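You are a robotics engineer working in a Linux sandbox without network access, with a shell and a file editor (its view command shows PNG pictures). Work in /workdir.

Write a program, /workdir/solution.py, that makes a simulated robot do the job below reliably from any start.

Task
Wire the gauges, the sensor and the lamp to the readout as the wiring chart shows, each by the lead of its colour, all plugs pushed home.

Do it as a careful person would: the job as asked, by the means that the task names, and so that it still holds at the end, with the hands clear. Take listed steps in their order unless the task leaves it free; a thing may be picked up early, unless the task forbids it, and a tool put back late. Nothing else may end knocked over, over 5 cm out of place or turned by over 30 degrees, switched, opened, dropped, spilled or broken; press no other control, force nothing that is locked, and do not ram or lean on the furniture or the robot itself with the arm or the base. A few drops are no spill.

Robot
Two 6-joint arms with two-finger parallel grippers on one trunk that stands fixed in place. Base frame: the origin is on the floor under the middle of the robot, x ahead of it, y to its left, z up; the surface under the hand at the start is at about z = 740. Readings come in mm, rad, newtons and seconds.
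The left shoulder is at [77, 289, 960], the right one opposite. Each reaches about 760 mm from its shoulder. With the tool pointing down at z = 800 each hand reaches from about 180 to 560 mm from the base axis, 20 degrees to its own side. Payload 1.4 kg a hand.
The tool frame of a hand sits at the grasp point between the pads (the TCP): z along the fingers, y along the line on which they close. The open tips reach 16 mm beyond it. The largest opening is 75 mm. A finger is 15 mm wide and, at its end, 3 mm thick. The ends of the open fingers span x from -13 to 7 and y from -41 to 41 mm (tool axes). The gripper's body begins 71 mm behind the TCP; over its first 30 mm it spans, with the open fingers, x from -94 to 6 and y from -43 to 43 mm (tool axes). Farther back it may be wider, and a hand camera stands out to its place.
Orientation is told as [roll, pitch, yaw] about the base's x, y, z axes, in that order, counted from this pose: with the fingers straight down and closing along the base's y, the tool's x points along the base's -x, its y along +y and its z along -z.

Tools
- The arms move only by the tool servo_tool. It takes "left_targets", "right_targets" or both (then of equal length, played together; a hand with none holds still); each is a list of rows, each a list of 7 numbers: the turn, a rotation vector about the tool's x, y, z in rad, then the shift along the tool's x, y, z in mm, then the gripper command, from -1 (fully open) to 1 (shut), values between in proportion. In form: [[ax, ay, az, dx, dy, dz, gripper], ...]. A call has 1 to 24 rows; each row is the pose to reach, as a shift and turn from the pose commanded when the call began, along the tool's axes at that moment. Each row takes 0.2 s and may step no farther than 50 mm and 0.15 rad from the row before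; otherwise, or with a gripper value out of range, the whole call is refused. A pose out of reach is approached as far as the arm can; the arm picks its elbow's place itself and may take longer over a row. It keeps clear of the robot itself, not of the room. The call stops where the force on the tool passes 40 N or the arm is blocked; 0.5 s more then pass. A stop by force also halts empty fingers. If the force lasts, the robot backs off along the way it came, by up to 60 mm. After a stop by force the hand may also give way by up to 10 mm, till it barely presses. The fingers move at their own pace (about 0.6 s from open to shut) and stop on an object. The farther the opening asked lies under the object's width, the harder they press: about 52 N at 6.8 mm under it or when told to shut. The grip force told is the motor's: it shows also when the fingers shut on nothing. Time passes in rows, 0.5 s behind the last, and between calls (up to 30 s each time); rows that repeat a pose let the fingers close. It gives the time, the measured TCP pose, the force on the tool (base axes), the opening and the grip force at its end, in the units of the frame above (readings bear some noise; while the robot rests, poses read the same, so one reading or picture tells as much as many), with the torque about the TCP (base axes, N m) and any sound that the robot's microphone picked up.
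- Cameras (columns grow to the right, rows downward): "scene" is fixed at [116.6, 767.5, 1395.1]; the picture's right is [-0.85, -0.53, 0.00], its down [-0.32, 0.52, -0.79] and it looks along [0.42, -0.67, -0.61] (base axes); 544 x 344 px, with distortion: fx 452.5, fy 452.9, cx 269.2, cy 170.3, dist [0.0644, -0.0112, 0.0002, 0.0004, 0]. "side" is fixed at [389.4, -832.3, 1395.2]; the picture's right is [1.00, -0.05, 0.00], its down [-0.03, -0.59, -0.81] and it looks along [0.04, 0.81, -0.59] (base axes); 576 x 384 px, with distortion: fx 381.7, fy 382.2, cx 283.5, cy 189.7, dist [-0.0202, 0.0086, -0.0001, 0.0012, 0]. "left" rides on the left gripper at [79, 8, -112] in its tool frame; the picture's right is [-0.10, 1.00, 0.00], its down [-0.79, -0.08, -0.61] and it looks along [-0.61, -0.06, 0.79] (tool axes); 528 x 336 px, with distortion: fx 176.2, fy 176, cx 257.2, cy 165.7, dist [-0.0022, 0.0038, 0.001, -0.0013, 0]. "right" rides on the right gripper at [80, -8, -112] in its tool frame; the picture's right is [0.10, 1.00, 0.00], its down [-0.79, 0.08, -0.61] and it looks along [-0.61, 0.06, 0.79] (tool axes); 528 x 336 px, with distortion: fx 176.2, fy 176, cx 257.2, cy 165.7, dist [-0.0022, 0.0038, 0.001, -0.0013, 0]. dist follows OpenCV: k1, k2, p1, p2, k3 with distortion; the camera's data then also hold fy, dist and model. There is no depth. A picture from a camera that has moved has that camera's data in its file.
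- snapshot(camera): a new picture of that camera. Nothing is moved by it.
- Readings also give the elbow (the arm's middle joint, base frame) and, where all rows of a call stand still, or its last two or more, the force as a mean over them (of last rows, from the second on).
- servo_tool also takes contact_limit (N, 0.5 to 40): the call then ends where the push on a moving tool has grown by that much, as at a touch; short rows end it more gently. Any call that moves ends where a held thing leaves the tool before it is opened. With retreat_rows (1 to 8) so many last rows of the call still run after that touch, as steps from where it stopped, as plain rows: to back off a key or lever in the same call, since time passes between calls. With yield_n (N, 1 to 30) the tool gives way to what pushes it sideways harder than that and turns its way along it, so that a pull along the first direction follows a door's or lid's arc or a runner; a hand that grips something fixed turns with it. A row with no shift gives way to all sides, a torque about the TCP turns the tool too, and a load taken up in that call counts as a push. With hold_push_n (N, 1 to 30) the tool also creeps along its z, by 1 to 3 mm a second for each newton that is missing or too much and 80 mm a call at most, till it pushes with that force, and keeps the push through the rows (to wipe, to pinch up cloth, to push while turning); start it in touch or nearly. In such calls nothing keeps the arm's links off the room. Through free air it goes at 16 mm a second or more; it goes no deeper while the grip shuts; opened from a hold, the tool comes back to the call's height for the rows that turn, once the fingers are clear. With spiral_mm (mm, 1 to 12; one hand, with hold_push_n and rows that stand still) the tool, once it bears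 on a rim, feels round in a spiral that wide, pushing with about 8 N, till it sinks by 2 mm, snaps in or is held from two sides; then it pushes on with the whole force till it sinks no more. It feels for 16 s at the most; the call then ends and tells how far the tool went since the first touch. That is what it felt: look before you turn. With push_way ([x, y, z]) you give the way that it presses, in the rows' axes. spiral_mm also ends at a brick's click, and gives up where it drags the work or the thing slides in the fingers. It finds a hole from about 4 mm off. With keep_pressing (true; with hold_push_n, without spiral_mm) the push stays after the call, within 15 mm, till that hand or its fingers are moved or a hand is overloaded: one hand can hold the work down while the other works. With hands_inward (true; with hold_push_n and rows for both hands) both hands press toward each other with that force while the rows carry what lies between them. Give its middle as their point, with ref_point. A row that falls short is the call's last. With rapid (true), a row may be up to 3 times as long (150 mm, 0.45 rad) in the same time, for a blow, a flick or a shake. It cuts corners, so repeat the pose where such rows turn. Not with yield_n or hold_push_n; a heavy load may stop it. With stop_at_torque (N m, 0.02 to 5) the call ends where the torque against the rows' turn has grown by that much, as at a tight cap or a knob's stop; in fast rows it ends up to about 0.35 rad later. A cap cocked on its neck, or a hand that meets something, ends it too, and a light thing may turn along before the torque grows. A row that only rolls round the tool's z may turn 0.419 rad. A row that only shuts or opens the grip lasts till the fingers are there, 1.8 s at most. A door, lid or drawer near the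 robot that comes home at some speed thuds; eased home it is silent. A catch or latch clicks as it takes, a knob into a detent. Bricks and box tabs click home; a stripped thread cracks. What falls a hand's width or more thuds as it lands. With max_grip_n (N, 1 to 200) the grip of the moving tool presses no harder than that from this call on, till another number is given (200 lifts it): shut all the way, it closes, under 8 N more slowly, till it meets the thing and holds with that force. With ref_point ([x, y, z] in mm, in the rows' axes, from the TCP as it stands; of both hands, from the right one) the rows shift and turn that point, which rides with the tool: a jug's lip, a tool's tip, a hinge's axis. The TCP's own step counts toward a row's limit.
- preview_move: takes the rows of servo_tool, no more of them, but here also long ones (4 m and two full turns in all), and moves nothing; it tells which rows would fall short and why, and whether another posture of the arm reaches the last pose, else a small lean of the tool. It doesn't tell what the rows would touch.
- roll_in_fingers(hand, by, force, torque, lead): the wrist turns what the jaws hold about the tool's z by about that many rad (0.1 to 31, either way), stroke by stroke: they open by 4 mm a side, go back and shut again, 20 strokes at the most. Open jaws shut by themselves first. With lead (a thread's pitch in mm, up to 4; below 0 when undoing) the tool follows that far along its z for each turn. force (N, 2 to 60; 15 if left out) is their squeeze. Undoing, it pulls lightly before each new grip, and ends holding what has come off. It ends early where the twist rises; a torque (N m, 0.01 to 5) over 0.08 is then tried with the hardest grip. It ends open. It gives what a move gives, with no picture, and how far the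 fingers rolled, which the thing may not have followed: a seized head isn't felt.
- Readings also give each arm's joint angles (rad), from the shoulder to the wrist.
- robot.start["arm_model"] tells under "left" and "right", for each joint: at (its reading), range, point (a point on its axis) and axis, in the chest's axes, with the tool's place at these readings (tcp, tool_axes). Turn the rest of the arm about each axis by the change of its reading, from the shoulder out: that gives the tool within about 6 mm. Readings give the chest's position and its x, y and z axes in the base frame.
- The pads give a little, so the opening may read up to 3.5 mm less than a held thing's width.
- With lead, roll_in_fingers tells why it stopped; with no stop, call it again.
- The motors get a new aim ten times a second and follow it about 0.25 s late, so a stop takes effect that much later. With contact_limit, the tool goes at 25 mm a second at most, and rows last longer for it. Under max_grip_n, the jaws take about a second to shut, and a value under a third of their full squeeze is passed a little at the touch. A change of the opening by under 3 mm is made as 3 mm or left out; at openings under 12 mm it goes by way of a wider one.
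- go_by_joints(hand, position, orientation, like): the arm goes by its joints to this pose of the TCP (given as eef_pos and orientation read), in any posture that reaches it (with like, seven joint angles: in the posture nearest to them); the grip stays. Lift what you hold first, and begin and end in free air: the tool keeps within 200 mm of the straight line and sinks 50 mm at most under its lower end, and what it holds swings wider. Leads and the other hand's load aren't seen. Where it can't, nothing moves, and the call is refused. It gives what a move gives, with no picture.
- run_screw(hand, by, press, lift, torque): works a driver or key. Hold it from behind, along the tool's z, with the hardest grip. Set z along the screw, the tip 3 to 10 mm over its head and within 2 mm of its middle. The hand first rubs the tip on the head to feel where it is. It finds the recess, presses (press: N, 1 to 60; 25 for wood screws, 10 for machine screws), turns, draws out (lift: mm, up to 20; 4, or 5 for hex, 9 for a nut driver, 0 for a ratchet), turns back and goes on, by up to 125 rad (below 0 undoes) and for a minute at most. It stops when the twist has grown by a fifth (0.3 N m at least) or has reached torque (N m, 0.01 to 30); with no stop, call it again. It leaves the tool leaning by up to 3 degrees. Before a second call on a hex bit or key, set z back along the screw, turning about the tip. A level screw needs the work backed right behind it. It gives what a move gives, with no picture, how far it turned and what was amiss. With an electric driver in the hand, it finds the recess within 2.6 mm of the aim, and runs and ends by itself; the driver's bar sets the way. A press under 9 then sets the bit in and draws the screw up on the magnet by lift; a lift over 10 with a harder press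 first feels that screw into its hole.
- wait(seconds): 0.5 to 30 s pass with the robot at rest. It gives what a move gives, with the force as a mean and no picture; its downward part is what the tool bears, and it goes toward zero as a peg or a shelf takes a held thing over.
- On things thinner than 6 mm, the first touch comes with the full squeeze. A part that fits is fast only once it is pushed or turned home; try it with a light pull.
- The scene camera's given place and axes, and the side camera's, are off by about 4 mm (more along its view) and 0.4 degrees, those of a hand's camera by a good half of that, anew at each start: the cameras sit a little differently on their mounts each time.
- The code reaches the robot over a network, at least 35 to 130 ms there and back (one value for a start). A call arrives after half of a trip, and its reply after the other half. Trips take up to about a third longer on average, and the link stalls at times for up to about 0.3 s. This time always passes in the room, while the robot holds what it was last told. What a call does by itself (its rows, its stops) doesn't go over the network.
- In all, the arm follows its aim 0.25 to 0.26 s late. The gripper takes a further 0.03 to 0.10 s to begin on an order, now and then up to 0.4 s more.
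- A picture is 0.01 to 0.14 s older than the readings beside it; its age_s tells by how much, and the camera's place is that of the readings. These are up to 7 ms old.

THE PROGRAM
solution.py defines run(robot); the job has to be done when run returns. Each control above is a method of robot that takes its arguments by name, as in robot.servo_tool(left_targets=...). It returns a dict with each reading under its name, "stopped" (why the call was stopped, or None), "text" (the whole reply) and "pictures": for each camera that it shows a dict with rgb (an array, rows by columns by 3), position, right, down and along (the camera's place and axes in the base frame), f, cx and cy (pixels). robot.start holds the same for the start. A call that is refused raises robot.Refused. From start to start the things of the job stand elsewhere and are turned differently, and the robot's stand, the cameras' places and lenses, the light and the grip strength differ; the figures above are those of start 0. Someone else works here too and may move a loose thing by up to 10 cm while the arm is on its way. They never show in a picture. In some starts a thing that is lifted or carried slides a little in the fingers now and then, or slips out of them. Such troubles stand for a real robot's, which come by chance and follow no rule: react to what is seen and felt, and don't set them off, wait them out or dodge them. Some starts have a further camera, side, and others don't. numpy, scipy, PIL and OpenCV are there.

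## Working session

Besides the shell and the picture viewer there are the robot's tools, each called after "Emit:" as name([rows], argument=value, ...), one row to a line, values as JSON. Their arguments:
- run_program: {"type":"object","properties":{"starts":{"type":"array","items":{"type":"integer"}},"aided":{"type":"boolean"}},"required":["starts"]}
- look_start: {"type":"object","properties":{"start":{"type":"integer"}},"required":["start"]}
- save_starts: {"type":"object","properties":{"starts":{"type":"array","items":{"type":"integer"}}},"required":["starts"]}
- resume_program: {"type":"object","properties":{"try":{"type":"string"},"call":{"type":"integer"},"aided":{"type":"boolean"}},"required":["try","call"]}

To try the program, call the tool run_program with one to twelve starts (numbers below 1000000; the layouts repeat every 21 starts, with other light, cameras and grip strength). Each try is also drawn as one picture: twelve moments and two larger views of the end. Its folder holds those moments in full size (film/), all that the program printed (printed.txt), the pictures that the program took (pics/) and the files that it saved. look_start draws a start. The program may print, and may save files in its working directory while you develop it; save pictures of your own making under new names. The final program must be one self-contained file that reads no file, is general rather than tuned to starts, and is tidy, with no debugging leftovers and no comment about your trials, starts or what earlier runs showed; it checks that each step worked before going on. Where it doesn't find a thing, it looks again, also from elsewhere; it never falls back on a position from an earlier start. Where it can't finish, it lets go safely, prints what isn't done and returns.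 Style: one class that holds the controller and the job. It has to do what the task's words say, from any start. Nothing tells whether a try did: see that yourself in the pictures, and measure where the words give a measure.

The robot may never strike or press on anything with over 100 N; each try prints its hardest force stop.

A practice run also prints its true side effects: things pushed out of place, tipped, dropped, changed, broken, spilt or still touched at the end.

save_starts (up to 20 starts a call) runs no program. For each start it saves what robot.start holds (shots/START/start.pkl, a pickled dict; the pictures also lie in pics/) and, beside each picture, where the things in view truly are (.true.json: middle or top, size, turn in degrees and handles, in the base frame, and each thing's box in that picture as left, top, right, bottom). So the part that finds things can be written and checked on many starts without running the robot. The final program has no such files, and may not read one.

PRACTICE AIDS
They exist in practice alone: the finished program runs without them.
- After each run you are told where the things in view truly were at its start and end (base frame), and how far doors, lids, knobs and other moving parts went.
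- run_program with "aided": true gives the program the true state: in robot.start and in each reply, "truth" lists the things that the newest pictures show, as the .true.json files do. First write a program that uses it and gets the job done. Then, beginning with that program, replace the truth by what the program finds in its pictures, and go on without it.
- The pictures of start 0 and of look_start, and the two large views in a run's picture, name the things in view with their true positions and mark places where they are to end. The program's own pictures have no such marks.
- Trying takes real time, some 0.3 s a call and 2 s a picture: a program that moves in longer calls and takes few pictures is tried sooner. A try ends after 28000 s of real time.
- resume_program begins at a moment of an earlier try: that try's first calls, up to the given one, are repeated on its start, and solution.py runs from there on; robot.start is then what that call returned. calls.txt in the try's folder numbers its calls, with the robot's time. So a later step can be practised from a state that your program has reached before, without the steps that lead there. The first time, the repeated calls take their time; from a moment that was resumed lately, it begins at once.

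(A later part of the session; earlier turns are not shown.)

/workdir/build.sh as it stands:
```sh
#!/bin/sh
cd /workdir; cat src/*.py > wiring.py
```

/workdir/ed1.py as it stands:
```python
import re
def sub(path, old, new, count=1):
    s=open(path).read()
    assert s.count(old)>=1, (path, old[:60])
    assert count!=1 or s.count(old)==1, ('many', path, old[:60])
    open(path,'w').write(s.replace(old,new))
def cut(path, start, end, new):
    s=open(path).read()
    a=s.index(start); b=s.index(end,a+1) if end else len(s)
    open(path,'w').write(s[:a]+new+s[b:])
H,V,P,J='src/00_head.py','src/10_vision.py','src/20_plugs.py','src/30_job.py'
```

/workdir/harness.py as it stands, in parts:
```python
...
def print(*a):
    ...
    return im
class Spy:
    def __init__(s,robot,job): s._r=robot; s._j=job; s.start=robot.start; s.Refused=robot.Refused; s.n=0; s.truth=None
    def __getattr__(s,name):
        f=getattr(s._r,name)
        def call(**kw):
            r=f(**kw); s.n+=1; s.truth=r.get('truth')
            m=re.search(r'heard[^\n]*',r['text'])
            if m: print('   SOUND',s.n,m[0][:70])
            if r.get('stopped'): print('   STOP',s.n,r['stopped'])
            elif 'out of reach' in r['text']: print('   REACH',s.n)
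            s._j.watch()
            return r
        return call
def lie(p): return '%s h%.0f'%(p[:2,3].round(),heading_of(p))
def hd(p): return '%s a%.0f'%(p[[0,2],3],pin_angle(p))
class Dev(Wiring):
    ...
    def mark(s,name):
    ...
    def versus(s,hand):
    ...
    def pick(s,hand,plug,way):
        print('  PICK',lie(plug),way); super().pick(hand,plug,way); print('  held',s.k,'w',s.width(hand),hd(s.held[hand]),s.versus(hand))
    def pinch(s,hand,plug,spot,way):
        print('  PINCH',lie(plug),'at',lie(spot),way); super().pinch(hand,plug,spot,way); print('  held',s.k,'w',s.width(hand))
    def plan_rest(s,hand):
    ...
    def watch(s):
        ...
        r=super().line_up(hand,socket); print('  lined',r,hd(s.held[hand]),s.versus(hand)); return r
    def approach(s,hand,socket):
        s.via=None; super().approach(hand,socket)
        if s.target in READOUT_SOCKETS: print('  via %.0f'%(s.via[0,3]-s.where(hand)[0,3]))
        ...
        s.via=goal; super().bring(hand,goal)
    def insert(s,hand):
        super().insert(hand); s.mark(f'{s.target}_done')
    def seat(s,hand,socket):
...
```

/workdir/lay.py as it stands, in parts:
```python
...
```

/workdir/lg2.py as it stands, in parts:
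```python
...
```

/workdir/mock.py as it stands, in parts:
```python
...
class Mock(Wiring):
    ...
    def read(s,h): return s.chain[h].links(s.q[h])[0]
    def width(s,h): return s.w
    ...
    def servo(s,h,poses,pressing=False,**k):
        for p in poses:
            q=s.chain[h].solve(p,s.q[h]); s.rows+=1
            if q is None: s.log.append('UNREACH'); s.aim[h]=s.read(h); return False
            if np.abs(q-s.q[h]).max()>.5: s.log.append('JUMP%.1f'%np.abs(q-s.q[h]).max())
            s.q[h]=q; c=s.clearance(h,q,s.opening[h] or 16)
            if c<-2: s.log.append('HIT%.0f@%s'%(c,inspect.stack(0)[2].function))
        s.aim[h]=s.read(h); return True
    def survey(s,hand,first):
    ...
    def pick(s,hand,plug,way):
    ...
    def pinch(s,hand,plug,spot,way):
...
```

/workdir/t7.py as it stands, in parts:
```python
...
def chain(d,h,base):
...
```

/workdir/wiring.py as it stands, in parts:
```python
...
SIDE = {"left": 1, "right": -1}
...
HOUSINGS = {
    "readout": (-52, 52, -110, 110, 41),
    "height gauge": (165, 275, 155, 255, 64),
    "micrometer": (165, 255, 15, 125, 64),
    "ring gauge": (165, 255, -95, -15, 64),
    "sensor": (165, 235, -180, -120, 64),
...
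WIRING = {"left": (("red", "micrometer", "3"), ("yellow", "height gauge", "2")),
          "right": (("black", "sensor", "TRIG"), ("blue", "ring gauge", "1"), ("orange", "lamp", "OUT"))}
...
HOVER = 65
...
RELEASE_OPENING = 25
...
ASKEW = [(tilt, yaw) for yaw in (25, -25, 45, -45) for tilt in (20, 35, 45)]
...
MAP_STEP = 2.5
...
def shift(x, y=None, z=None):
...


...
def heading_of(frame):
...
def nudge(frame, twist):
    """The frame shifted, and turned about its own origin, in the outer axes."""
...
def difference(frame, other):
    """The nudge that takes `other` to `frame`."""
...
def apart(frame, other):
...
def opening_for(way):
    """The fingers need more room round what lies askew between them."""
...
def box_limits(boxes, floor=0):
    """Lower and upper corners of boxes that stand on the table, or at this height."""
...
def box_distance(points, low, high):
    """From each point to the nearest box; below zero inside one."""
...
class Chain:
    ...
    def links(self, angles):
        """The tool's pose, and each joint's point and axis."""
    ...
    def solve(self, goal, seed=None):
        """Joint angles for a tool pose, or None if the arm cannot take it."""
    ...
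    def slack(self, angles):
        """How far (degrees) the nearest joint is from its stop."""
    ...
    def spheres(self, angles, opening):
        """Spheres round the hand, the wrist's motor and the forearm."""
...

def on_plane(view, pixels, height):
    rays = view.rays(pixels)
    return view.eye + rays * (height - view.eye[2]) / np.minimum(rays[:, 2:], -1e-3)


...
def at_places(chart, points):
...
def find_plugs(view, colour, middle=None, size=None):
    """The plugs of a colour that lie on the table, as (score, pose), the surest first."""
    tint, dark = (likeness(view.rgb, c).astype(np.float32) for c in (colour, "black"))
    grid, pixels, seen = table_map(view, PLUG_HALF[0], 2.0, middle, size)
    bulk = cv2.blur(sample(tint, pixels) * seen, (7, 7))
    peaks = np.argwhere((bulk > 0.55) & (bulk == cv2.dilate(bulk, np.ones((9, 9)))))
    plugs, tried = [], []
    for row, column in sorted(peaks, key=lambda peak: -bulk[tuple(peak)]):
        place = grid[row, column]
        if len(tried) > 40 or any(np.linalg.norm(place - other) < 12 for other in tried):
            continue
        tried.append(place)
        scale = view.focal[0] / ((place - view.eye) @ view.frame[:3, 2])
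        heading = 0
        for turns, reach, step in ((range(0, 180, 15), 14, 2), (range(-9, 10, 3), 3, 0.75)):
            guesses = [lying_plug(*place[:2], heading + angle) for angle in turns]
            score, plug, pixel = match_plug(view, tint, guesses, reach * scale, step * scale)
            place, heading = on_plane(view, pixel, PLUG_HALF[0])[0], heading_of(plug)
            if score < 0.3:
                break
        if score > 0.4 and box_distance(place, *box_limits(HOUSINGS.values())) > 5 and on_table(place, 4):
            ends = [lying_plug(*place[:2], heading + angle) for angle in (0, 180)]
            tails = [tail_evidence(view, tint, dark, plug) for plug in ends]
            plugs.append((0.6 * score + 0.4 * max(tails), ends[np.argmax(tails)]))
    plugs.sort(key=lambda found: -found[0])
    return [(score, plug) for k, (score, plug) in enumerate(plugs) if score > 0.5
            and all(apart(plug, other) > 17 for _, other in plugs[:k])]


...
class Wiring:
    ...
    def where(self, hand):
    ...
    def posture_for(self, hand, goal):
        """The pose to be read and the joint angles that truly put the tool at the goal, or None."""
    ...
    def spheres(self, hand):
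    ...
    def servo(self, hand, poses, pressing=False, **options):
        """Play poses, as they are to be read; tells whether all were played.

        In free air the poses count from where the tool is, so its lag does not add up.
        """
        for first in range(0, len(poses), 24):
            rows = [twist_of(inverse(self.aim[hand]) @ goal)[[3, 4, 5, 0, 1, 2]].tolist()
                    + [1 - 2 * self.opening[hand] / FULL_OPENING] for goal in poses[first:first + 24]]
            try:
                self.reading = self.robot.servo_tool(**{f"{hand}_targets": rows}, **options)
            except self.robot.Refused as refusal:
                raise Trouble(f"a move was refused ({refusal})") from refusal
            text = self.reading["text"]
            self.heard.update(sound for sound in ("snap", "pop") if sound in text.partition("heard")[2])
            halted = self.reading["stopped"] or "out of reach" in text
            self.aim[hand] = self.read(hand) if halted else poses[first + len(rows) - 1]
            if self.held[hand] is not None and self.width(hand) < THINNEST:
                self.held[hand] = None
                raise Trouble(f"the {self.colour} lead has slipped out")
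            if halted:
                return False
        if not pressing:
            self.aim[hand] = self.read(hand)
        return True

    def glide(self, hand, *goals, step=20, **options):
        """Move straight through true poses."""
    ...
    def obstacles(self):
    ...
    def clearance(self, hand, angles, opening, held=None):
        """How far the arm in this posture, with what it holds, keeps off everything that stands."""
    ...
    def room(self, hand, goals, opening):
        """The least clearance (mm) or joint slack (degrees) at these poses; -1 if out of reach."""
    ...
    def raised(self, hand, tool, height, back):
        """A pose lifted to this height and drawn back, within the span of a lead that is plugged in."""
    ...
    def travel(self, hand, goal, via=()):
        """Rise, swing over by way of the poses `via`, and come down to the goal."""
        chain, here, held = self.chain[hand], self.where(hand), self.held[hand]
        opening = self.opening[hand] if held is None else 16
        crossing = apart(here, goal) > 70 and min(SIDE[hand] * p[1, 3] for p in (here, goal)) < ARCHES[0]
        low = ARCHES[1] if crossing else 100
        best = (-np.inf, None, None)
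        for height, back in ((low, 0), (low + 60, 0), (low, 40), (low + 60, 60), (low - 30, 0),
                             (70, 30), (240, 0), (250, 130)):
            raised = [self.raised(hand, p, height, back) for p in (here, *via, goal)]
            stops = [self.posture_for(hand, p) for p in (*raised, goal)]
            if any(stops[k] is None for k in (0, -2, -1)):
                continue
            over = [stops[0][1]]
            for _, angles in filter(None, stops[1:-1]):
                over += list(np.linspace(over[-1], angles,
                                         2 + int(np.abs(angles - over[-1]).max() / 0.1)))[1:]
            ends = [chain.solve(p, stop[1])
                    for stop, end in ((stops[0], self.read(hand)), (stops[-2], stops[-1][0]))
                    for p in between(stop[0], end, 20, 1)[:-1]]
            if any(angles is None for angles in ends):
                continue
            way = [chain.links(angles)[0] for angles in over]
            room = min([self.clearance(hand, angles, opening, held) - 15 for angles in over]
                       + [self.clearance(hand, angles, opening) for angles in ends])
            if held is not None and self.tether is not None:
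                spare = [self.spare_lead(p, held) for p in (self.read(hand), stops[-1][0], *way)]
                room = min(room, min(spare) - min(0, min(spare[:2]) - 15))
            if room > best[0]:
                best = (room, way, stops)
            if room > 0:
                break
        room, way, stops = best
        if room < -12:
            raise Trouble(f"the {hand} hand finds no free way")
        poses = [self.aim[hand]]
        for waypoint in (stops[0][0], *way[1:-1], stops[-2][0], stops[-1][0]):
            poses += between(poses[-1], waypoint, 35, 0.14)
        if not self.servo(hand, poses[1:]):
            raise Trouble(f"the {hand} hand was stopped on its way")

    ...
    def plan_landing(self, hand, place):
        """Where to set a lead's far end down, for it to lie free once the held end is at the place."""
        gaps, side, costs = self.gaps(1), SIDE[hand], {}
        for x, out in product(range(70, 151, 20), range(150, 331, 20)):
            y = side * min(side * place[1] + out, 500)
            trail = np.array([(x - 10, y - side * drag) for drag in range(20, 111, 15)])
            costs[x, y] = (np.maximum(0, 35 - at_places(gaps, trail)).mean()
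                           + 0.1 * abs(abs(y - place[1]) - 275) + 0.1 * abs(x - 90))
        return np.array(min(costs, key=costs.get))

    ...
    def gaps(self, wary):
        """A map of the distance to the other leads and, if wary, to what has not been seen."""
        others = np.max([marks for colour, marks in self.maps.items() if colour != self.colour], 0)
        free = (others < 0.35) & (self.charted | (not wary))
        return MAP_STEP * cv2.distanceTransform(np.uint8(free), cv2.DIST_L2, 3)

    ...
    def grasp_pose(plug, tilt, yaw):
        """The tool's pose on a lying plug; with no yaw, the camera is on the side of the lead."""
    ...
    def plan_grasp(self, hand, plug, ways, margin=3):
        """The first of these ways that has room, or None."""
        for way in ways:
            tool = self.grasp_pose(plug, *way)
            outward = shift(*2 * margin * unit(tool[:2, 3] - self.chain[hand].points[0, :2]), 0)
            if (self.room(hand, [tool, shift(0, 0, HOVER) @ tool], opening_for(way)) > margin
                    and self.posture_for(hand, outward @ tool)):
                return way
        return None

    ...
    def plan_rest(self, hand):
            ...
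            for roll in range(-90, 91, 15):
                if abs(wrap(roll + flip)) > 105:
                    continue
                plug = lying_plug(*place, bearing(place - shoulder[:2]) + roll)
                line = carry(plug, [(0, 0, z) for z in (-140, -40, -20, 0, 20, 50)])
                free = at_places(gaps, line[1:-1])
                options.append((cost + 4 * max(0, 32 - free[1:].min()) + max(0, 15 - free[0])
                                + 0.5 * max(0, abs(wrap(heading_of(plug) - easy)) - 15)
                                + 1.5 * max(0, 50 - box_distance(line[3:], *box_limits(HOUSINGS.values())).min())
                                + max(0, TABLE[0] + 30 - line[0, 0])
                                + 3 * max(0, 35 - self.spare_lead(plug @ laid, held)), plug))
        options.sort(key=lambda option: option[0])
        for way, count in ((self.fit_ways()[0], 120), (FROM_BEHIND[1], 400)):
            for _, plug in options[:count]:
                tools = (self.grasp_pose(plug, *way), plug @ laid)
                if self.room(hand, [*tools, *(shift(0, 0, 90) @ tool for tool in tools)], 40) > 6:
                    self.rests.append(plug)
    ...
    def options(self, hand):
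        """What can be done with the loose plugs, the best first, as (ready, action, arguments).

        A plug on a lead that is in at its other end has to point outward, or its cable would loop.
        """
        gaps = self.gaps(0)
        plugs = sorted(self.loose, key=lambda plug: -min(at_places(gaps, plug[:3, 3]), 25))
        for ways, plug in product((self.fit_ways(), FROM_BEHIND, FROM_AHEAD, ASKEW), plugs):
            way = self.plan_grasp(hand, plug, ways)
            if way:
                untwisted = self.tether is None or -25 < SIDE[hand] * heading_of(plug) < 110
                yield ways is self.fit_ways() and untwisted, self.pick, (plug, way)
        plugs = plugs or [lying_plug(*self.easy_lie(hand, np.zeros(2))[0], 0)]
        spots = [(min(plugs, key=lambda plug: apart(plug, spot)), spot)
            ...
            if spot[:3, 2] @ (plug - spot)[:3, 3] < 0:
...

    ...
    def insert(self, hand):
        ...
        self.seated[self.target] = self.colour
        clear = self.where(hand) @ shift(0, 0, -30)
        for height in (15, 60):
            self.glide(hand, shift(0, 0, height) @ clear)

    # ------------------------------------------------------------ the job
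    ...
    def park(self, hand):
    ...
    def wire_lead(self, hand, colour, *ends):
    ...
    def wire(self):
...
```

```bash
cd /workdir; cat > e.py <<'EOF'
from ed1 import *
sub(J,'''            trail = np.array([(x - 10, y - side * drag) for drag in range(20, 111, 15)])
            costs[x, y] = (np.maximum(0, 35 - at_places(gaps, trail)).mean()
''','''            trail = np.array([(x - 10, y - side * drag, 0) for drag in range(20, 111, 15)])
            costs[x, y] = (np.maximum(0, 35 - at_places(gaps, trail)).mean()
                           + np.maximum(0, 85 - off_housings(trail)).mean()
''')
sub(J,'''box_distance(line[3:], *box_limits(HOUSINGS.values())).min()''','''off_housings(line[3:]).min()''')
sub(P,'''box_distance(place, *box_limits(HOUSINGS.values())) > 5''','''off_housings(place) > 5''')
sub(P,'''def on_plane(''','''def off_housings(points):
    return box_distance(points, *box_limits(HOUSINGS.values()))


def on_plane(''')
sub(J,'''return MAP_STEP * cv2.distanceTransform(np.uint8(free), cv2.DIST_L2, 3)''','''return MAP_STEP * np.minimum(cv2.distanceTransform(np.uint8(free), cv2.DIST_L2, 3), 99)''')
EOF
python e.py && sh build.sh
cat > t61.py <<'EOF'
import sys; sys.argv=sys.argv[:1]
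from mock import *
m=Mock(17,0); h='right'; m.colour='black'; m.target='sensor'; m.park(h); next(m.survey(h,0))
o=next(m.options(h)); plug,way=o[2]; print(lie(plug),way,np.linalg.norm(plug[:2,3]-m.chain[h].points[0,:2]))
t=m.grasp_pose(plug,*way)
for z in (0,65,85,100,140): 
  print(z,[round(m.room(h,[m.raised(h,shift(0,0,z)@t,0,b)],61),1) for b in (0,40,60)], (lambda p:p and np.degrees(p[1]).round())(m.posture_for(h,shift(0,0,z)@t)))
print(np.degrees(m.chain[h].limits).T, np.degrees(m.q[h]))
oc=m.clearance
def cl(*a):
    r=oc(*a)
    if r<3: print('   cl',round(r),np.degrees(a[1]).round(),m.chain[h].links(a[1])[0][:3,3].round())
    return r
m.clearance=cl; m.opening[h]=61
m.travel(h,shift(0,0,65)@t)
EOF
python t61.py 2>&1 | tail -40 | cut -c1-150
```

```text
   cl -19 [  9.  54.  48.  53.  70. -19.] [ 245. -254.  155.]
   cl -5 [  8.  57.  42.  51.  67. -24.] [ 269. -251.  156.]
   cl -13 [  9.  41.  79.  36.  71. -18.] [ 191. -265.  114.]
   cl -29 [  8.  45.  76.  31.  67. -23.] [ 220. -261.  108.]
   cl -29 [  7.  48.  72.  27.  64. -28.] [ 247. -259.  104.]
   cl -23 [  7.  52.  69.  23.  61. -34.] [ 274. -257.  100.]
   cl -10 [  7.  56.  63.  25.  61. -33.] [ 287. -254.   94.]
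   cl -1 [  7.  60.  56.  27.  61. -33.] [ 300. -251.   88.]
   cl -5 [  8.  37.  78.  37.  67. -23.] [ 199. -266.  154.]
   cl -24 [  7.  40.  74.  33.  64. -29.] [ 227. -263.  156.]
   cl -21 [  6.  43.  71.  30.  61. -34.] [ 254. -261.  160.]
   cl -19 [  6.  47.  68.  29.  61. -34.] [ 266. -259.  144.]
   cl -20 [  7.  51.  64.  29.  61. -34.] [ 278. -256.  129.]
   cl -8 [  7.  55.  60.  29.  61. -33.] [ 290. -254.  113.]
   cl -1 [  7.  60.  54.  29.  61. -33.] [ 301. -251.   98.]
   cl -13 [11. 45. 69. 50. 77. -7.] [ 174. -263.  120.]
   cl -23 [ 10.  49.  65.  46.  74. -12.] [ 204. -259.  111.]
   cl -29 [  9.  53.  61.  42.  71. -18.] [ 233. -255.  103.]
   cl -25 [  8.  57.  57.  38.  68. -23.] [ 261. -252.   95.]
   cl -10 [  8.  61.  52.  34.  65. -28.] [ 288. -250.   88.]
   cl -5 [ 10.  41.  79.  40.  74. -13.] [ 173. -266.  111.]
   cl -23 [  9.  45.  76.  35.  71. -18.] [ 202. -262.  103.]
   cl -27 [  8.  48.  72.  31.  68. -23.] [ 230. -259.   95.]
   cl -28 [  7.  52.  69.  27.  64. -28.] [ 258. -257.   88.]
   cl -14 [  7.  56.  66.  22.  61. -33.] [ 284. -255.   82.]
   cl -2 [  7.  60.  58.  26.  61. -33.] [ 298. -252.   82.]
   cl -9 [  6.  36.  75.  32.  61. -34.] [ 232. -266.  189.]
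   cl -18 [  6.  40.  73.  31.  61. -34.] [ 244. -264.  174.]
   cl -22 [  6.  43.  71.  30.  61. -34.] [ 255. -261.  158.]
   cl -20 [  6.  47.  67.  29.  61. -34.] [ 267. -259.  143.]
   cl -19 [  7.  51.  64.  29.  61. -34.] [ 278. -256.  128.]
   cl -8 [  7.  55.  59.  29.  61. -33.] [ 290. -254.  113.]
   cl -1 [  7.  60.  54.  29.  61. -33.] [ 301. -251.   97.]
Traceback (most recent call last):
  File "/workdir/t61.py", line 15, in <module>
    m.travel(h,shift(0,0,65)@t)
    ~~~~~~~~^^^^^^^^^^^^^^^^^^^
  File "/workdir/wiring.py", line 1166, in travel
    raise Trouble(f"the {hand} hand finds no free way")
wiring.Trouble: the right hand finds no free way
```

```bash
cd /workdir; cat > e.py <<'EOF'
from ed1 import *
sub(J,'''        for height, back in ((low, 0), (low + 60, 0), (low, 40), (low + 60, 60), (low - 30, 0),
                             (70, 30), (240, 0), (250, 130)):
            raised = [self.raised(hand, p, height, back) for p in (here, *via, goal)]
''','''        detour = [shift(0, SIDE[hand] * 110, 0) @ nudge(here, difference([*via, goal][0], here) / 2)]
        for height, back, first in ((low, 0, []), (low + 60, 0, []), (low, 40, []), (low + 60, 60, []),
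                                    (low - 30, 0, []), (low, 0, detour), (low + 40, 0, detour),
                                    (70, 30, []), (240, 0, []), (250, 130, [])):
            raised = [self.raised(hand, p, height, back) for p in (here, *first, *via, goal)]
''')
EOF
python e.py && sh build.sh
sed -i "s/if c<-2: s.log.append('HIT%.0f@%s'%(c,inspect.stack(0)\[2\].function))/if c<-2: s.log.append('HIT%.0f@%s'%(c,inspect.stack(0)[2].function+str(inspect.stack(0)[2].lineno)))/" mock.py
(python mock.py "range(0,21,2)" "[1,2]" 0.5 > m0.txt 2>&1 &  python mock.py "range(1,21,2)" "[1,2]" 0.5 > m1.txt 2>&1; wait); cat m0.txt m1.txt | grep -E "<|HIT|UNRE|JUMP|Error" | sed -E 's/rest\([^)]*\)/r/g; s/\(bad\) //g; s/noview[0-9,-]* //g' | cut -c1-330; cat m0.txt m1.txt | grep -c OK
```

```text
2 1 10s 1369 pick15/0 r [micr] pick25/0 r [3] [heig] [2] HIT-4@insert1614 r [sens] r [TRIG] pick15/180 r [ring] r [1] pick15/180 r [lamp] [OUT] OK
2 2 8s 1359 pick5/0 r [micr] [3] r [heig] [2] HIT-4@insert1614 r [sens] [TRIG] pick5/0 r [ring] [1] pick15/180 r [lamp] r [OUT] OK
1 1 11s 1258 [micr] [3] [heig] [2] HIT-4@insert1614 PINCH44/-118,d72 r [sens] r [TRIG] pick25/0 r [ring] pick25/0 r [1] pick15/0 r [lamp] [OUT] OK
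1 2 10s 1217 [micr] [3] [heig] r [2] HIT-4@insert1614 PINCH44/-118,d72 r [sens] r [TRIG] pick35/0 [ring] r [1] pick25/0 r [lamp] [OUT] OK
17 1 11s 1376 pick15/180 r [micr] [3] [heig] [2] pick45/-45 <the right hand finds no free way.> pick45/-45 <the right hand finds no free way.> PINCH44/-45,d37 r [sens] pick25/0 r [TRIG] pick35/0 r [ring] pick25/0 r [1] r [lamp] [OUT] OK
17 2 15s 1332 pick15/180 r [micr] [3] pick35/0 r [heig] [2] pick45/-45 <the right hand finds no free way.> pick45/-45 <the right hand finds no free way.> PINCH44/-45,d37 r [sens] r [TRIG] r [ring] [1] [lamp] [OUT] OK
42
```

```bash
cd /workdir; cat > e.py <<'EOF'
from ed1 import *
sub(J,'''self.room(hand, [tool, shift(0, 0, HOVER) @ tool], opening_for(way)) > margin''','''self.room(hand, [shift(0, 0, z) @ tool for z in (0, 45, 90)], opening_for(way)) > margin''')
EOF
python e.py && sh build.sh
cat > t61.py <<'EOF'
import sys; sys.argv=sys.argv[:1]
from mock import *
m=Mock(2,0); h='left'
og=m.servo
def sv(h,poses,*a,**k):
    for p in poses:
        og(h,[p],*a,**k)
        if m.log and m.log[-1].startswith('HIT'):
            S=m.chain[h].spheres(m.q[h],m.opening[h]); lo,hi=m.obstacles()
            D=np.array([box_distance(S[:,:3],lo[i:i+1],hi[i:i+1])-S[:,3] for i in range(len(lo))]); i,k_=np.unravel_index(D.argmin(),D.shape)
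            print(m.log.pop(),'box',lo[i],hi[i],'sphere',k_,S[k_],'tool',m.where(h)[:3,3],heading_of(m.where(h)))
    return True
m.servo=sv
m.park(h)
for lead in WIRING[h]: m.wire_lead(h,*lead)
EOF
python t61.py 2>&1 | tail | cut -c1-200; python mock.py "[17]" "[0,1]" | cut -c1-300
```

```text
HIT-3@glide1074 box [205. 175.   0.] [268. 235. 200.] sphere 38 [198.9 170.2 199.   11. ] tool [ 44.7  65.5 108.6] 60.00061451918321
17 0 8s 1234 pick15/180 rest(120,345,h-57) [micr] [3] [heig] [2] pick45/-45 HIT-4@hoist1200 HIT-2@hoist1200 HIT-6@hoist1200 HIT-7@hoist1200 HIT-3@hoist1200 rest(170,-320,h-22) [sens] pick25/0 rest(145,-370,h-43) [TRIG] [ring] pick25/0 rest(145,-345,h-55) [1] [lamp] [OUT] OK
17 1 13s 1254 pick15/180 rest(120,345,h-57) [micr] [3] [heig] [2] pick45/-45 <the right hand finds no free way.> pick45/-45 <the right hand finds no free way.> PINCH44/-45,d37 rest(170,-320,h-22) [sens] pick25/0 rest(145,-370,h-43) [TRIG] pick35/0 [ring] pick25/0 rest(145,-345,h-55) [1] [lamp] [OUT]
```

```bash
cd /workdir; cat > e.py <<'EOF'
from ed1 import *
sub(J,'''[self.clearance(hand, angles, opening) for angles in ends])''','''[4 * self.clearance(hand, angles, opening) for angles in ends])''')
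sub(J,'''way = self.plan_grasp(hand, plug, ways)
''','''way = self.plan_grasp(hand, plug, ways, 8 if ways is ASKEW else 3)
''')
sub(J,'''        clear = self.where(hand) @ shift(0, 0, -30)
        for height in (15, 60):
            self.glide(hand, shift(0, 0, height) @ clear)
''','''        for back in (30, 22, 14):
            away = [shift(0, 0, height) @ self.where(hand) @ shift(0, 0, -back) for height in (15, 60)]
            if self.room(hand, away, RELEASE_OPENING) > 1:
                break
        self.glide(hand, *away)
''')
EOF
python e.py && sh build.sh
python - <<'EOF'
import re
s=open('/workdir/harness.py').read()
s=s.replace("""print('  PICK',lie(plug),way); super().pick(hand,plug,way); print('  held',s.k,'w',s.width(hand),hd(s.held[hand]),s.versus(hand))""",
"""print('  PICK',lie(plug),way,'t',s.reading['t']); r=super().pick(hand,plug,way); print('  held',s.k,r,'w',s.width(hand),hd(s.held[hand]),s.versus(hand)); return r""")
s=s.replace("""super().pinch(hand,plug,spot,way); print('  held',s.k,'w',s.width(hand))""","""super().pinch(hand,plug,spot,way); print('  held',s.k,'w',s.width(hand)); return False""")
a=s.index("    def approach(s,hand,socket):"); b=s.index("    def insert(s,hand):")
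s=s[:a]+"""    def plan_landing(s,hand,place):
        r=super().plan_landing(hand,place); print('  landing',r); return r
    def fetch(s,hand,failures):
        s.mark(f'fetch{s.robot.n}'); return super().fetch(hand,failures)
"""+s[b:]
s=s.replace("""        super().insert(hand); s.mark(f'{s.target}_done')""","""        try: super().insert(hand)
        finally:
            if s.target in s.seated: s.mark(f'{s.target}_done'); print('DONE',s.target,'t',s.reading['t'])""")
open('/workdir/harness.py','w').write(s)
EOF
(python mock.py "range(0,21,2)" "[3]" 0.5 > m0.txt 2>&1 &  python mock.py "range(1,21,2)" "[3]" 0.5 > m1.txt 2>&1; wait); cat m0.txt m1.txt | grep -E "<|HIT|UNRE|JUMP|Error" | sed -E 's/rest\([^)]*\)/r/g; s/\(bad\) //g; s/noview[0-9,-]* //g' | cut -c1-330; cat m0.txt m1.txt | grep -c OK; cat m0.txt m1.txt | grep -o "noview[0-9,-]*" | sort | uniq -c
```

```text
20 3 25s 1642 pick5/0 r [micr] UNREACH <the left hand was stopped on its way.> r UNREACH <the left hand was stopped on its way.> r UNREACH <the left hand was stopped on its way.> r UNREACH <the left hand was stopped on its way.> r UNREACH <the left hand was stopped on its way.> r UNREACH <the left hand was stopped on its way.> r
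21
```

```bash
cd /workdir; cat > t61.py <<'EOF'
import sys; sys.argv=sys.argv[:1]
import mock; from mock import *
mock.FORCE=.5
m=Mock(20,3); h='left'
og=m.servo
def sv(h,poses,*a,**k):
    for i,p in enumerate(poses):
        if not og(h,[p],*a,**k):
            print(i,len(poses),p[:3,3],heading_of(p),np.degrees(m.q[h]),'last',poses[-1][:3,3],heading_of(poses[-1]),[f.function for f in inspect.stack(0)[1:4]]); print(np.degrees(m.chain[h].limits).T); print(m.chain[h].solve(p)); sys.exit()
    return True
m.servo=sv
m.park(h)
for lead in WIRING[h]: m.wire_lead(h,*lead)
EOF
python t61.py 2>&1 | tail | cut -c1-200; grep "^20" m0.txt | cut -c1-300
```

```text
18 21 [ 72.7  13.9 164.2] 57.40220522001478 [16.6 55.2 57.1 84.4 56.5 68.8] last [ 71.8  14.2 109.8] 57.40220522001478 ['travel', 'approach', 'insert']
[[-148.  -88.    2.  -88.    2. -118.]
 [ 173.  118.  175.   88.  178.  118.]]
[0.3 1.  0.9 1.5 0.9 1.2]
20 3 25s 1642 pick5/0 rest(120,295,h18) [micr] UNREACH <the left hand was stopped on its way.> rest(70,270,h45) UNREACH <the left hand was stopped on its way.> rest(120,295,h33) UNREACH <the left hand was stopped on its way.> rest(70,320,h53) UNREACH <the left hand was stopped on its way.> rest(120,
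```

```bash
cd /workdir; cat > e.py <<'EOF'
from ed1 import *
sub(J,'''            halted = self.reading["stopped"] or "out of reach" in text
            self.aim[hand] = self.read(hand) if halted else poses[first + len(rows) - 1]
''','''            short = self.reading["stopped"] or "out of reach" in text
            self.aim[hand] = self.read(hand) if short else poses[first + len(rows) - 1]
''')
sub(J,'''            if halted:
                return False''','''            if self.reading["stopped"]:
                return False''')
sub(J,'''        if not self.servo(hand, poses[1:]):
            raise''','''        if not self.servo(hand, poses[1:]) or apart(self.read(hand), poses[-1]) > 30:
            raise''')
sub(J,'''                       + [4 * self.clearance''','''                       + [chain.slack(angles) - 4 for angles in over[1:]]
                       + [4 * self.clearance''')
EOF
python e.py && sh build.sh; grep -n "out of reach" runs/*/log.txt | head -3; grep -c REACH runs/*/log.txt | grep -v ":0" | head; python mock.py "[20]" "[3]" 0.5 | cut -c1-300; grep -n "def servo" -A24 wiring.py
```

```text
runs/031_start1/log.txt:1
20 3 16s 1300 pick5/0 rest(120,295,h18) [micr] [3] [heig] (bad) rest(70,395,h49) [2] PINCH44/-62,d44 rest(120,-320,h-28) [sens] (bad) rest(95,-370,h-50) [TRIG] [ring] pick25/0 (bad) rest(95,-270,h-50) [1] (bad) rest(95,-295,h-24) [lamp] (bad) rest(70,-445,h-62) [OUT] OK
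1044:    def servo(self, hand, poses, pressing=False, **options):
1045-        """Play poses, as they are to be read; tells whether all were played.
1046-
1047-        In free air the poses count from where the tool is, so its lag does not add up.
1048-        """
1049-        for first in range(0, len(poses), 24):
1050-            rows = [twist_of(inverse(self.aim[hand]) @ goal)[[3, 4, 5, 0, 1, 2]].tolist()
1051-                    + [1 - 2 * self.opening[hand] / FULL_OPENING] for goal in poses[first:first + 24]]
1052-            try:
1053-                self.reading = self.robot.servo_tool(**{f"{hand}_targets": rows}, **options)
1054-            except self.robot.Refused as refusal:
1055-                raise Trouble(f"a move was refused ({refusal})") from refusal
1056-            text = self.reading["text"]
1057-            self.heard.update(sound for sound in ("snap", "pop") if sound in text.partition("heard")[2])
1058-            short = self.reading["stopped"] or "out of reach" in text
1059-            self.aim[hand] = self.read(hand) if short else poses[first + len(rows) - 1]
1060-            if self.held[hand] is not None and self.width(hand) < THINNEST:
1061-                self.held[hand] = None
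1062-                raise Trouble(f"the {self.colour} lead has slipped out")
1063-            if self.reading["stopped"]:
1064-                return False
1065-        if not pressing:
1066-            self.aim[hand] = self.read(hand)
1067-        return True
1068-
```

```bash
cd /workdir; python - <<'EOF'
s=open('harness.py').read()
s=s.replace("            s._j.watch()\n","            s._j.watch()\n            if r['t']>LIMIT[0]: print('TIME LIMIT'); raise Enough\n")
s=s.replace("class Spy:","class Enough(Exception): pass\nLIMIT=[1e9]\nclass Spy:")
open('harness.py','w').write(s)
EOF
cat > solution.py <<'EOF'
import sys; sys.path.insert(0,'/workdir')
from harness import *
def run(robot):
    LIMIT[0]=1100
    with suppress(Enough): Dev(robot).wire()
EOF
cp solution.py stub.py
```

```text
(no output)
```

Emit:
run_program(starts=[9,10], aided=true)

```text
start 9: the program crashed; ended at 2 s after 2 calls; force stops 0; side effects: none; picture: runs/034_start9/film.png
truly, at the start (base frame, mm): yellow lead middle [350.0, 318.0, 745.0]; yellow plug middle [319.0, 215.0, 748.0], turned 24.0 degrees; yellow plug middle [252.0, 257.0, 748.0], turned 80.0 degrees; red lead middle [415.0, 390.0, 743.0]; red plug middle [444.0, 280.0, 748.0], turned 71.0 degrees; red plug middle [364.0, 288.0, 748.0], turned 96.0 degrees; blue lead middle [408.0, -394.0, 743.0]; blue plug middle [454.0, -290.0, 748.0], turned 93.0 degrees; blue plug middle [375.0, -285.0, 748.0], turned 153.0 degrees; black lead middle [604.0, -305.0, 743.0]; black plug middle [684.0, -228.0, 748.0], turned 63.0 degrees; black plug middle [612.0, -194.0, 748.0], turned 58.0 degrees; orange lead middle [352.0, -308.0, 743.0]; orange plug middle [373.0, -193.0, 748.0], turned 57.0 degrees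; orange plug middle [310.0, -241.0, 748.0], turned -158.0 degrees; wiring chart middle [719.0, 160.0, 903.0], turned -100.0 degrees
truly, at the end (base frame, mm): yellow lead middle [350.0, 318.0, 745.0]; yellow plug middle [319.0, 215.0, 748.0], turned 24.0 degrees; yellow plug middle [252.0, 257.0, 748.0], turned 80.0 degrees; red lead middle [415.0, 390.0, 743.0]; red plug middle [444.0, 280.0, 748.0], turned 71.0 degrees; red plug middle [364.0, 288.0, 748.0], turned 96.0 degrees; blue lead middle [408.0, -394.0, 743.0]; blue plug middle [454.0, -290.0, 748.0], turned 93.0 degrees; blue plug middle [375.0, -285.0, 748.0], turned 153.0 degrees; black lead middle [604.0, -305.0, 743.0]; black plug middle [684.0, -228.0, 748.0], turned 63.0 degrees; black plug middle [612.0, -194.0, 748.0], turned 58.0 degrees; orange lead middle [352.0, -308.0, 743.0]; orange plug middle [373.0, -193.0, 748.0], turned 57.0 degrees; orange plug middle [310.0, -241.0, 748.0], turned -158.0 degrees; wiring chart middle [719.0, 160.0, 903.0], turned -100.0 degrees
Traceback (most recent call last):
  File "solution.py", line 5, in run
    with suppress(Enough): Dev(robot).wire()
                           ~~~~~~~~~~~~~~~^^
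  File "/workdir/wiring.py", line 1662, in wire
    self.look(hand)
    ~~~~~~~~~^^^^^^
  File "/workdir/wiring.py", line 1023, in look
    return self.place(hand, self.robot.snapshot(camera=hand)["pictures"][hand])
                            ~~~~~~~~~~~~~~~~~~~^^^^^^^^^^^^^
  File "/workdir/harness.py", line 43, in call
    if r['t']>LIMIT[0]: print('TIME LIMIT'); raise Enough
       ~^^^^^
KeyError: 't'

start 10: the program crashed; ended at 2 s after 2 calls; force stops 0; side effects: none; picture: runs/034_start10/film.png
truly, at the start (base frame, mm): yellow lead middle [295.0, 254.0, 743.0]; yellow plug middle [391.0, 193.0, 748.0], turned 124.0 degrees; yellow plug middle [327.0, 145.0, 748.0], turned 139.0 degrees; red lead middle [475.0, 346.0, 743.0]; red plug middle [562.0, 273.0, 748.0], turned 115.0 degrees; red plug middle [492.0, 233.0, 748.0], turned 134.0 degrees; blue lead middle [476.0, -522.0, 743.0]; blue plug middle [488.0, -409.0, 748.0], turned 112.0 degrees; blue plug middle [410.0, -429.0, 748.0], turned 128.0 degrees; black lead middle [678.0, -503.0, 743.0]; black plug middle [674.0, -391.0, 748.0], turned 111.0 degrees; black plug middle [601.0, -422.0, 748.0], turned 105.0 degrees; orange lead middle [363.0, -371.0, 743.0]; orange plug middle [395.0, -262.0, 748.0], turned 96.0 degrees; orange plug middle [315.0, -274.0, 748.0], turned 101.0 degrees
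truly, at the end (base frame, mm): yellow lead middle [295.0, 254.0, 743.0]; yellow plug middle [391.0, 193.0, 748.0], turned 124.0 degrees; yellow plug middle [327.0, 145.0, 748.0], turned 139.0 degrees; red lead middle [475.0, 346.0, 743.0]; red plug middle [562.0, 273.0, 748.0], turned 115.0 degrees; red plug middle [492.0, 233.0, 748.0], turned 134.0 degrees; blue lead middle [476.0, -522.0, 743.0]; blue plug middle [488.0, -409.0, 748.0], turned 112.0 degrees; blue plug middle [410.0, -429.0, 748.0], turned 128.0 degrees; black lead middle [678.0, -503.0, 743.0]; black plug middle [674.0, -391.0, 748.0], turned 111.0 degrees; black plug middle [601.0, -422.0, 748.0], turned 105.0 degrees; orange lead middle [363.0, -371.0, 743.0]; orange plug middle [395.0, -262.0, 748.0], turned 96.0 degrees; orange plug middle [315.0, -274.0, 748.0], turned 101.0 degrees
Traceback (most recent call last):
  File "solution.py", line 5, in run
    with suppress(Enough): Dev(robot).wire()
                           ~~~~~~~~~~~~~~~^^
  File "/workdir/wiring.py", line 1662, in wire
    self.look(hand)
    ~~~~~~~~~^^^^^^
  File "/workdir/wiring.py", line 1023, in look
    return self.place(hand, self.robot.snapshot(camera=hand)["pictures"][hand])
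                            ~~~~~~~~~~~~~~~~~~~^^^^^^^^^^^^^
  File "/workdir/harness.py", line 43, in call
    if r['t']>LIMIT[0]: print('TIME LIMIT'); raise Enough
       ~^^^^^
KeyError: 't'
```

```bash
cd /workdir; sed -i "s/if r\['t'\]>LIMIT/if r.get('t',0)>LIMIT/" harness.py
```

```text
(no output)
```

Emit:
run_program(starts=[9,10], aided=true)

```text
start 9: the program ran to its end; ended at 1101 s after 953 calls; force stops 1, the hardest at 40 N; side effects: none; picture: runs/035_start9/film.png
truly, at the start (base frame, mm): yellow lead middle [350.0, 318.0, 745.0]; yellow plug middle [319.0, 215.0, 748.0], turned 24.0 degrees; yellow plug middle [252.0, 257.0, 748.0], turned 80.0 degrees; red lead middle [415.0, 390.0, 743.0]; red plug middle [444.0, 280.0, 748.0], turned 71.0 degrees; red plug middle [364.0, 288.0, 748.0], turned 96.0 degrees; blue lead middle [408.0, -394.0, 743.0]; blue plug middle [454.0, -290.0, 748.0], turned 93.0 degrees; blue plug middle [375.0, -285.0, 748.0], turned 153.0 degrees; black lead middle [604.0, -305.0, 743.0]; black plug middle [684.0, -228.0, 748.0], turned 63.0 degrees; black plug middle [612.0, -194.0, 748.0], turned 58.0 degrees; orange lead middle [352.0, -308.0, 743.0]; orange plug middle [373.0, -193.0, 748.0], turned 57.0 degrees; orange plug middle [310.0, -241.0, 748.0], turned -158.0 degrees; wiring chart middle [719.0, 160.0, 903.0], turned -100.0 degrees
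truly, at the end (base frame, mm): yellow lead middle [341.0, 126.0, 796.0]; yellow plug middle [332.0, 70.0, 795.0], turned 75.0 degrees; yellow plug middle [452.0, 235.0, 774.0], turned 39.0 degrees; red lead middle [366.0, 14.0, 787.0]; red plug middle [332.0, 30.0, 795.0], turned 60.0 degrees; red plug middle [452.0, 100.0, 774.0], turned -153.0 degrees; blue lead middle [346.0, -114.0, 772.0]; blue plug middle [412.0, -251.0, 750.0], turned 126.0 degrees; blue plug middle [452.0, -25.0, 774.0], turned -133.0 degrees; black lead middle [375.0, 38.0, 794.0]; black plug middle [332.0, -11.0, 798.0], turned 45.0 degrees; black plug middle [458.0, 160.0, 751.0], turned -25.0 degrees; orange lead middle [353.0, -307.0, 743.0]; orange plug middle [371.0, -191.0, 748.0], turned 77.0 degrees; orange plug middle [310.0, -241.0, 748.0], turned -136.0 degrees

start 10: the program ran to its end; ended at 1069 s after 801 calls; force stops 0; side effects: none; picture: runs/035_start10/film.png
truly, at the start (base frame, mm): yellow lead middle [295.0, 254.0, 743.0]; yellow plug middle [391.0, 193.0, 748.0], turned 124.0 degrees; yellow plug middle [327.0, 145.0, 748.0], turned 139.0 degrees; red lead middle [475.0, 346.0, 743.0]; red plug middle [562.0, 273.0, 748.0], turned 115.0 degrees; red plug middle [492.0, 233.0, 748.0], turned 134.0 degrees; blue lead middle [476.0, -522.0, 743.0]; blue plug middle [488.0, -409.0, 748.0], turned 112.0 degrees; blue plug middle [410.0, -429.0, 748.0], turned 128.0 degrees; black lead middle [678.0, -503.0, 743.0]; black plug middle [674.0, -391.0, 748.0], turned 111.0 degrees; black plug middle [601.0, -422.0, 748.0], turned 105.0 degrees; orange lead middle [363.0, -371.0, 743.0]; orange plug middle [395.0, -262.0, 748.0], turned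 96.0 degrees; orange plug middle [315.0, -274.0, 748.0], turned 101.0 degrees
truly, at the end (base frame, mm): yellow lead middle [423.0, 35.0, 790.0]; yellow plug middle [502.0, 134.0, 774.0], turned -95.0 degrees; yellow plug middle [382.0, -30.0, 795.0], turned 67.0 degrees; red lead middle [416.0, -86.0, 790.0]; red plug middle [382.0, -70.0, 795.0], turned 60.0 degrees; red plug middle [502.0, 0.0, 774.0], turned -96.0 degrees; blue lead middle [397.0, -53.0, 821.0]; blue plug middle [502.0, -125.0, 774.0], turned -92.0 degrees; blue plug middle [382.0, 10.0, 795.0], turned 155.0 degrees; black lead middle [373.0, -277.0, 753.0]; black plug middle [437.0, -375.0, 751.0], turned 74.0 degrees; black plug middle [500.0, -220.0, 774.0], turned 39.0 degrees; orange lead middle [386.0, -227.0, 796.0]; orange plug middle [500.0, -305.0, 774.0], turned -66.0 degrees; orange plug middle [382.0, -150.0, 797.0], turned -80.0 degrees
```

```bash
cd /workdir; python lg2.py 035_start10 | grep -vE "^(check|grip|MARK|WATCH|press)" | cut -c1-170
```

```text
== 035_start10
survey 3 0.62 [139 303] h-57;
PICK [139 303] h-57 (40, 0) t 13.8
held 7 True w 15.1 [-2.8 17.2] a-51 T-e [-0.7 4.4 -5.7] tilt 90/88
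landing [90 340]
socket micrometer heading -0 lean 0
lined True [-2.4 15.8] a-50 T-e [1.5 6.7 3.5] tilt 90/90
SOUND 48 heard: snap
DONE micrometer t 71.0
survey 10 0.92 [90 241] h36;
PICK [90 241] h36 (47, 0) t 75.5
held 14 True w 15.3 [-2.4 18] a-43 T-e [0.3 1.3 3.4] tilt 90/89
socket 3 heading 60 lean 0
lined True [-1.4 13.7] a-43 T-e [-3.6 0.8 2.2] tilt 1/0
SOUND 95 heard: snap
DONE 3 t 128.8
survey 17 0.97 [-26 216] h-57; 0.95 [38 265] h-60;
PICK [38 265] h-60 (40, 0) t 133.7
held 21 True w 15.3 [-3.8 17.7] a-50 T-e [-0.3 4.6 -4] tilt 91/89
landing [90 475]
socket height gauge heading -0 lean 0
lined True [-4.1 17.4] a-54 T-e [-0.2 6.4 1.7] tilt 88/89
SOUND 145 heard: snap
DONE height gauge t 197.0
survey 24 0.97 [80 261] h84;
PICK [80 261] h84 (25, 0) t 200.9
held 28 True w 15.1 [-4.9 15.9] a-65 T-e [-0.5 -3.5 5.3] tilt 91/90
REST [70 395] h48
PICK [70 395] h48 (47, 0) t 227.5
Trying again: the yellow plug is not where it was.
survey 31 0.90 [65 319] h75;
PICK [65 319] h75 (47, 0) t 235.5
held 35 True w 15.3 [-3.4 18] a-44 T-e [1 -3.7 4.2] tilt 90/88
socket 2 heading 65 lean 0
lined True [-3.4 15.4] a-42 T-e [-4.4 0 2.1] tilt 2/0
SOUND 216 heard: snap
DONE 2 t 288.4
survey 38
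survey 39 0.90 [248 -351] h114; 0.88 [320 -322] h123;
PINCH [320 -322] h123 at [340 -352] h100 (44, -118)
held 41 w 2.7
REST [95 -245] h87
landing [130 -500]
survey 43 0.91 [54 -255] h-108; 0.82 [92 -413] h-114;
PICK [92 -413] h-114 (25, 0) t 344.4
held 47 True w 15.1 [-6.9 14.5] a-64 T-e [-1.1 -1.9 -8.3] tilt 81/87
REST [220 -345] h-28
landing [130 -500]
PICK [220 -345] h-28 (40, 0) t 379.2
held 52 True w 15.1 [-3.4 17.2] a-52 T-e [-0.4 3.9 -7.6] tilt 90/88
landing [110 -420]
socket sensor heading -0 lean 0
lined True [-0.3 13.4] a-53 T-e [1 4 2] tilt 87/89
SOUND 318 heard: snap
DONE sensor t 435.6
survey 55 0.91 [77 -251] h6;
PICK [77 -251] h6 (47, 0) t 439.6
held 59 True w 15.1 [-4.7 17.5] a-42 T-e [0 4.1 0] tilt 88/89
socket TRIG heading -70 lean 0
lined True [-1.7 13.3] a-41 T-e [4.8 3 2.4] tilt 4/0
socket TRIG heading -70 lean 0
lined True [-2.1 13] a-39 T-e [6 3.5 2.4] tilt 2/0
Trying again: the black plug did not go home.
REST [120 -370] h-50
PICK [120 -370] h-50 (47, 0) t 576.3
Trying again: the black plug is not where it was.
survey 66 0.85 [104 -306] h24;
PICK [104 -306] h24 (47, 0) t 583.8
held 70 False w 21.1 [0.1 19.1] a-42 T-e [0.3 4.7 1.7] tilt 90/90
REST [120 -420] h-70
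PICK [120 -420] h-70 (47, 0) t 614.8
Trying again: the black plug is not where it was.
survey 73 0.62 [129 -300] h12;
PICK [129 -300] h12 (47, 0) t 623.1
held 77 False w 21.1 [-1.6 18.8] a-42 T-e [0 4 0.7] tilt 89/89
REST [95 -320] h-74
PICK [95 -320] h-74 (47, 0) t 655.0
Trying again: the black plug is not where it was.
PICK [94 -324] h-24 (47, 0) t 657.5
held 83 False w 20.6 [-1 19.5] a-43 T-e [0.7 4.9 -2.4] tilt 85/85
REST [220 -345] h-28
PICK [220 -345] h-28 (47, 0) t 684.8
held 88 False w 21.0 [-1.2 18.9] a-43 T-e [0.2 5.7 -3.3] tilt 87/87
REST [95 -270] h-52
PICK [95 -270] h-52 (47, 0) t 711.8
held 93 False w 20.3 [-0.9 20] a-43 T-e [0.8 5.5 -2.2] tilt 87/86
REST [145 -395] h-66
PICK [145 -395] h-66 (47, 0) t 737.8
Trying again: the black plug is not where it was.
survey 96 0.96 [56 -362] h102;
survey 97 0.96 [187 -364] h81; 0.67 [56 -361] h102;
PICK [187 -364] h81 (15, 0) t 751.4
held 101 True w 15.1 [-7.8 14] a-76 T-e [1.4 -2.3 4.7] tilt 90/89
REST [195 -345] h-29
landing [90 -500]
PICK [195 -345] h-29 (40, 0) t 785.7
held 106 True w 15.0 [-5.5 16] a-50 T-e [0.8 6.6 -4.7] tilt 88/86
landing [90 -325]
socket ring gauge heading -0 lean 0
lined True [-2.9 13.2] a-58 T-e [1.8 4.8 2.2] tilt 88/90
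SOUND 630 heard: snap
DONE ring gauge t 844.2
survey 109 0.96 [81 -292] h-66;
PICK [81 -292] h-66 (47, 0) t 848.9
held 113 False w 20.3 [-1.7 19.6] a-43 T-e [-2.2 4.1 -7.3] tilt 92/86
REST [120 -320] h-58
PICK [120 -320] h-58 (47, 0) t 876.6
held 118 True w 15.1 [-4.3 17.3] a-42 T-e [0.5 5.6 -4.5] tilt 86/87
socket 1 heading 155 lean 0
lined True [-2.5 15.2] a-41 T-e [0.5 -5.4 2.2] tilt 0/0
SOUND 700 heard: snap
DONE 1 t 930.1
survey 121 0.97 [-34 -202] h93; 0.87 [48 -196] h87;
PICK [48 -196] h87 (40, 0) t 938.9
held 125 True w 15.0 [-4.1 16.5] a-51 T-e [0.9 -3.7 4.2] tilt 90/89
landing [90 -500]
socket lamp heading -0 lean 0
lined True [-4.5 16.2] a-55 T-e [0.5 5.8 1.4] tilt 89/90
SOUND 749 heard: snap
DONE lamp t 1003.9
survey 128 0.87 [186 -399] h-21;
PICK [186 -399] h-21 (47, 0) t 1008.2
held 132 True w 15.1 [-3.4 17.1] a-43 T-e [0.4 4.8 -1.4] tilt 90/89
socket OUT heading -80 lean 0
lined True [-1.5 14.2] a-45 T-e [3.5 3.3 1.8] tilt 1/0
SOUND 795 heard: snap
DONE OUT t 1064.7
Not done: no plug is in at TRIG.
```

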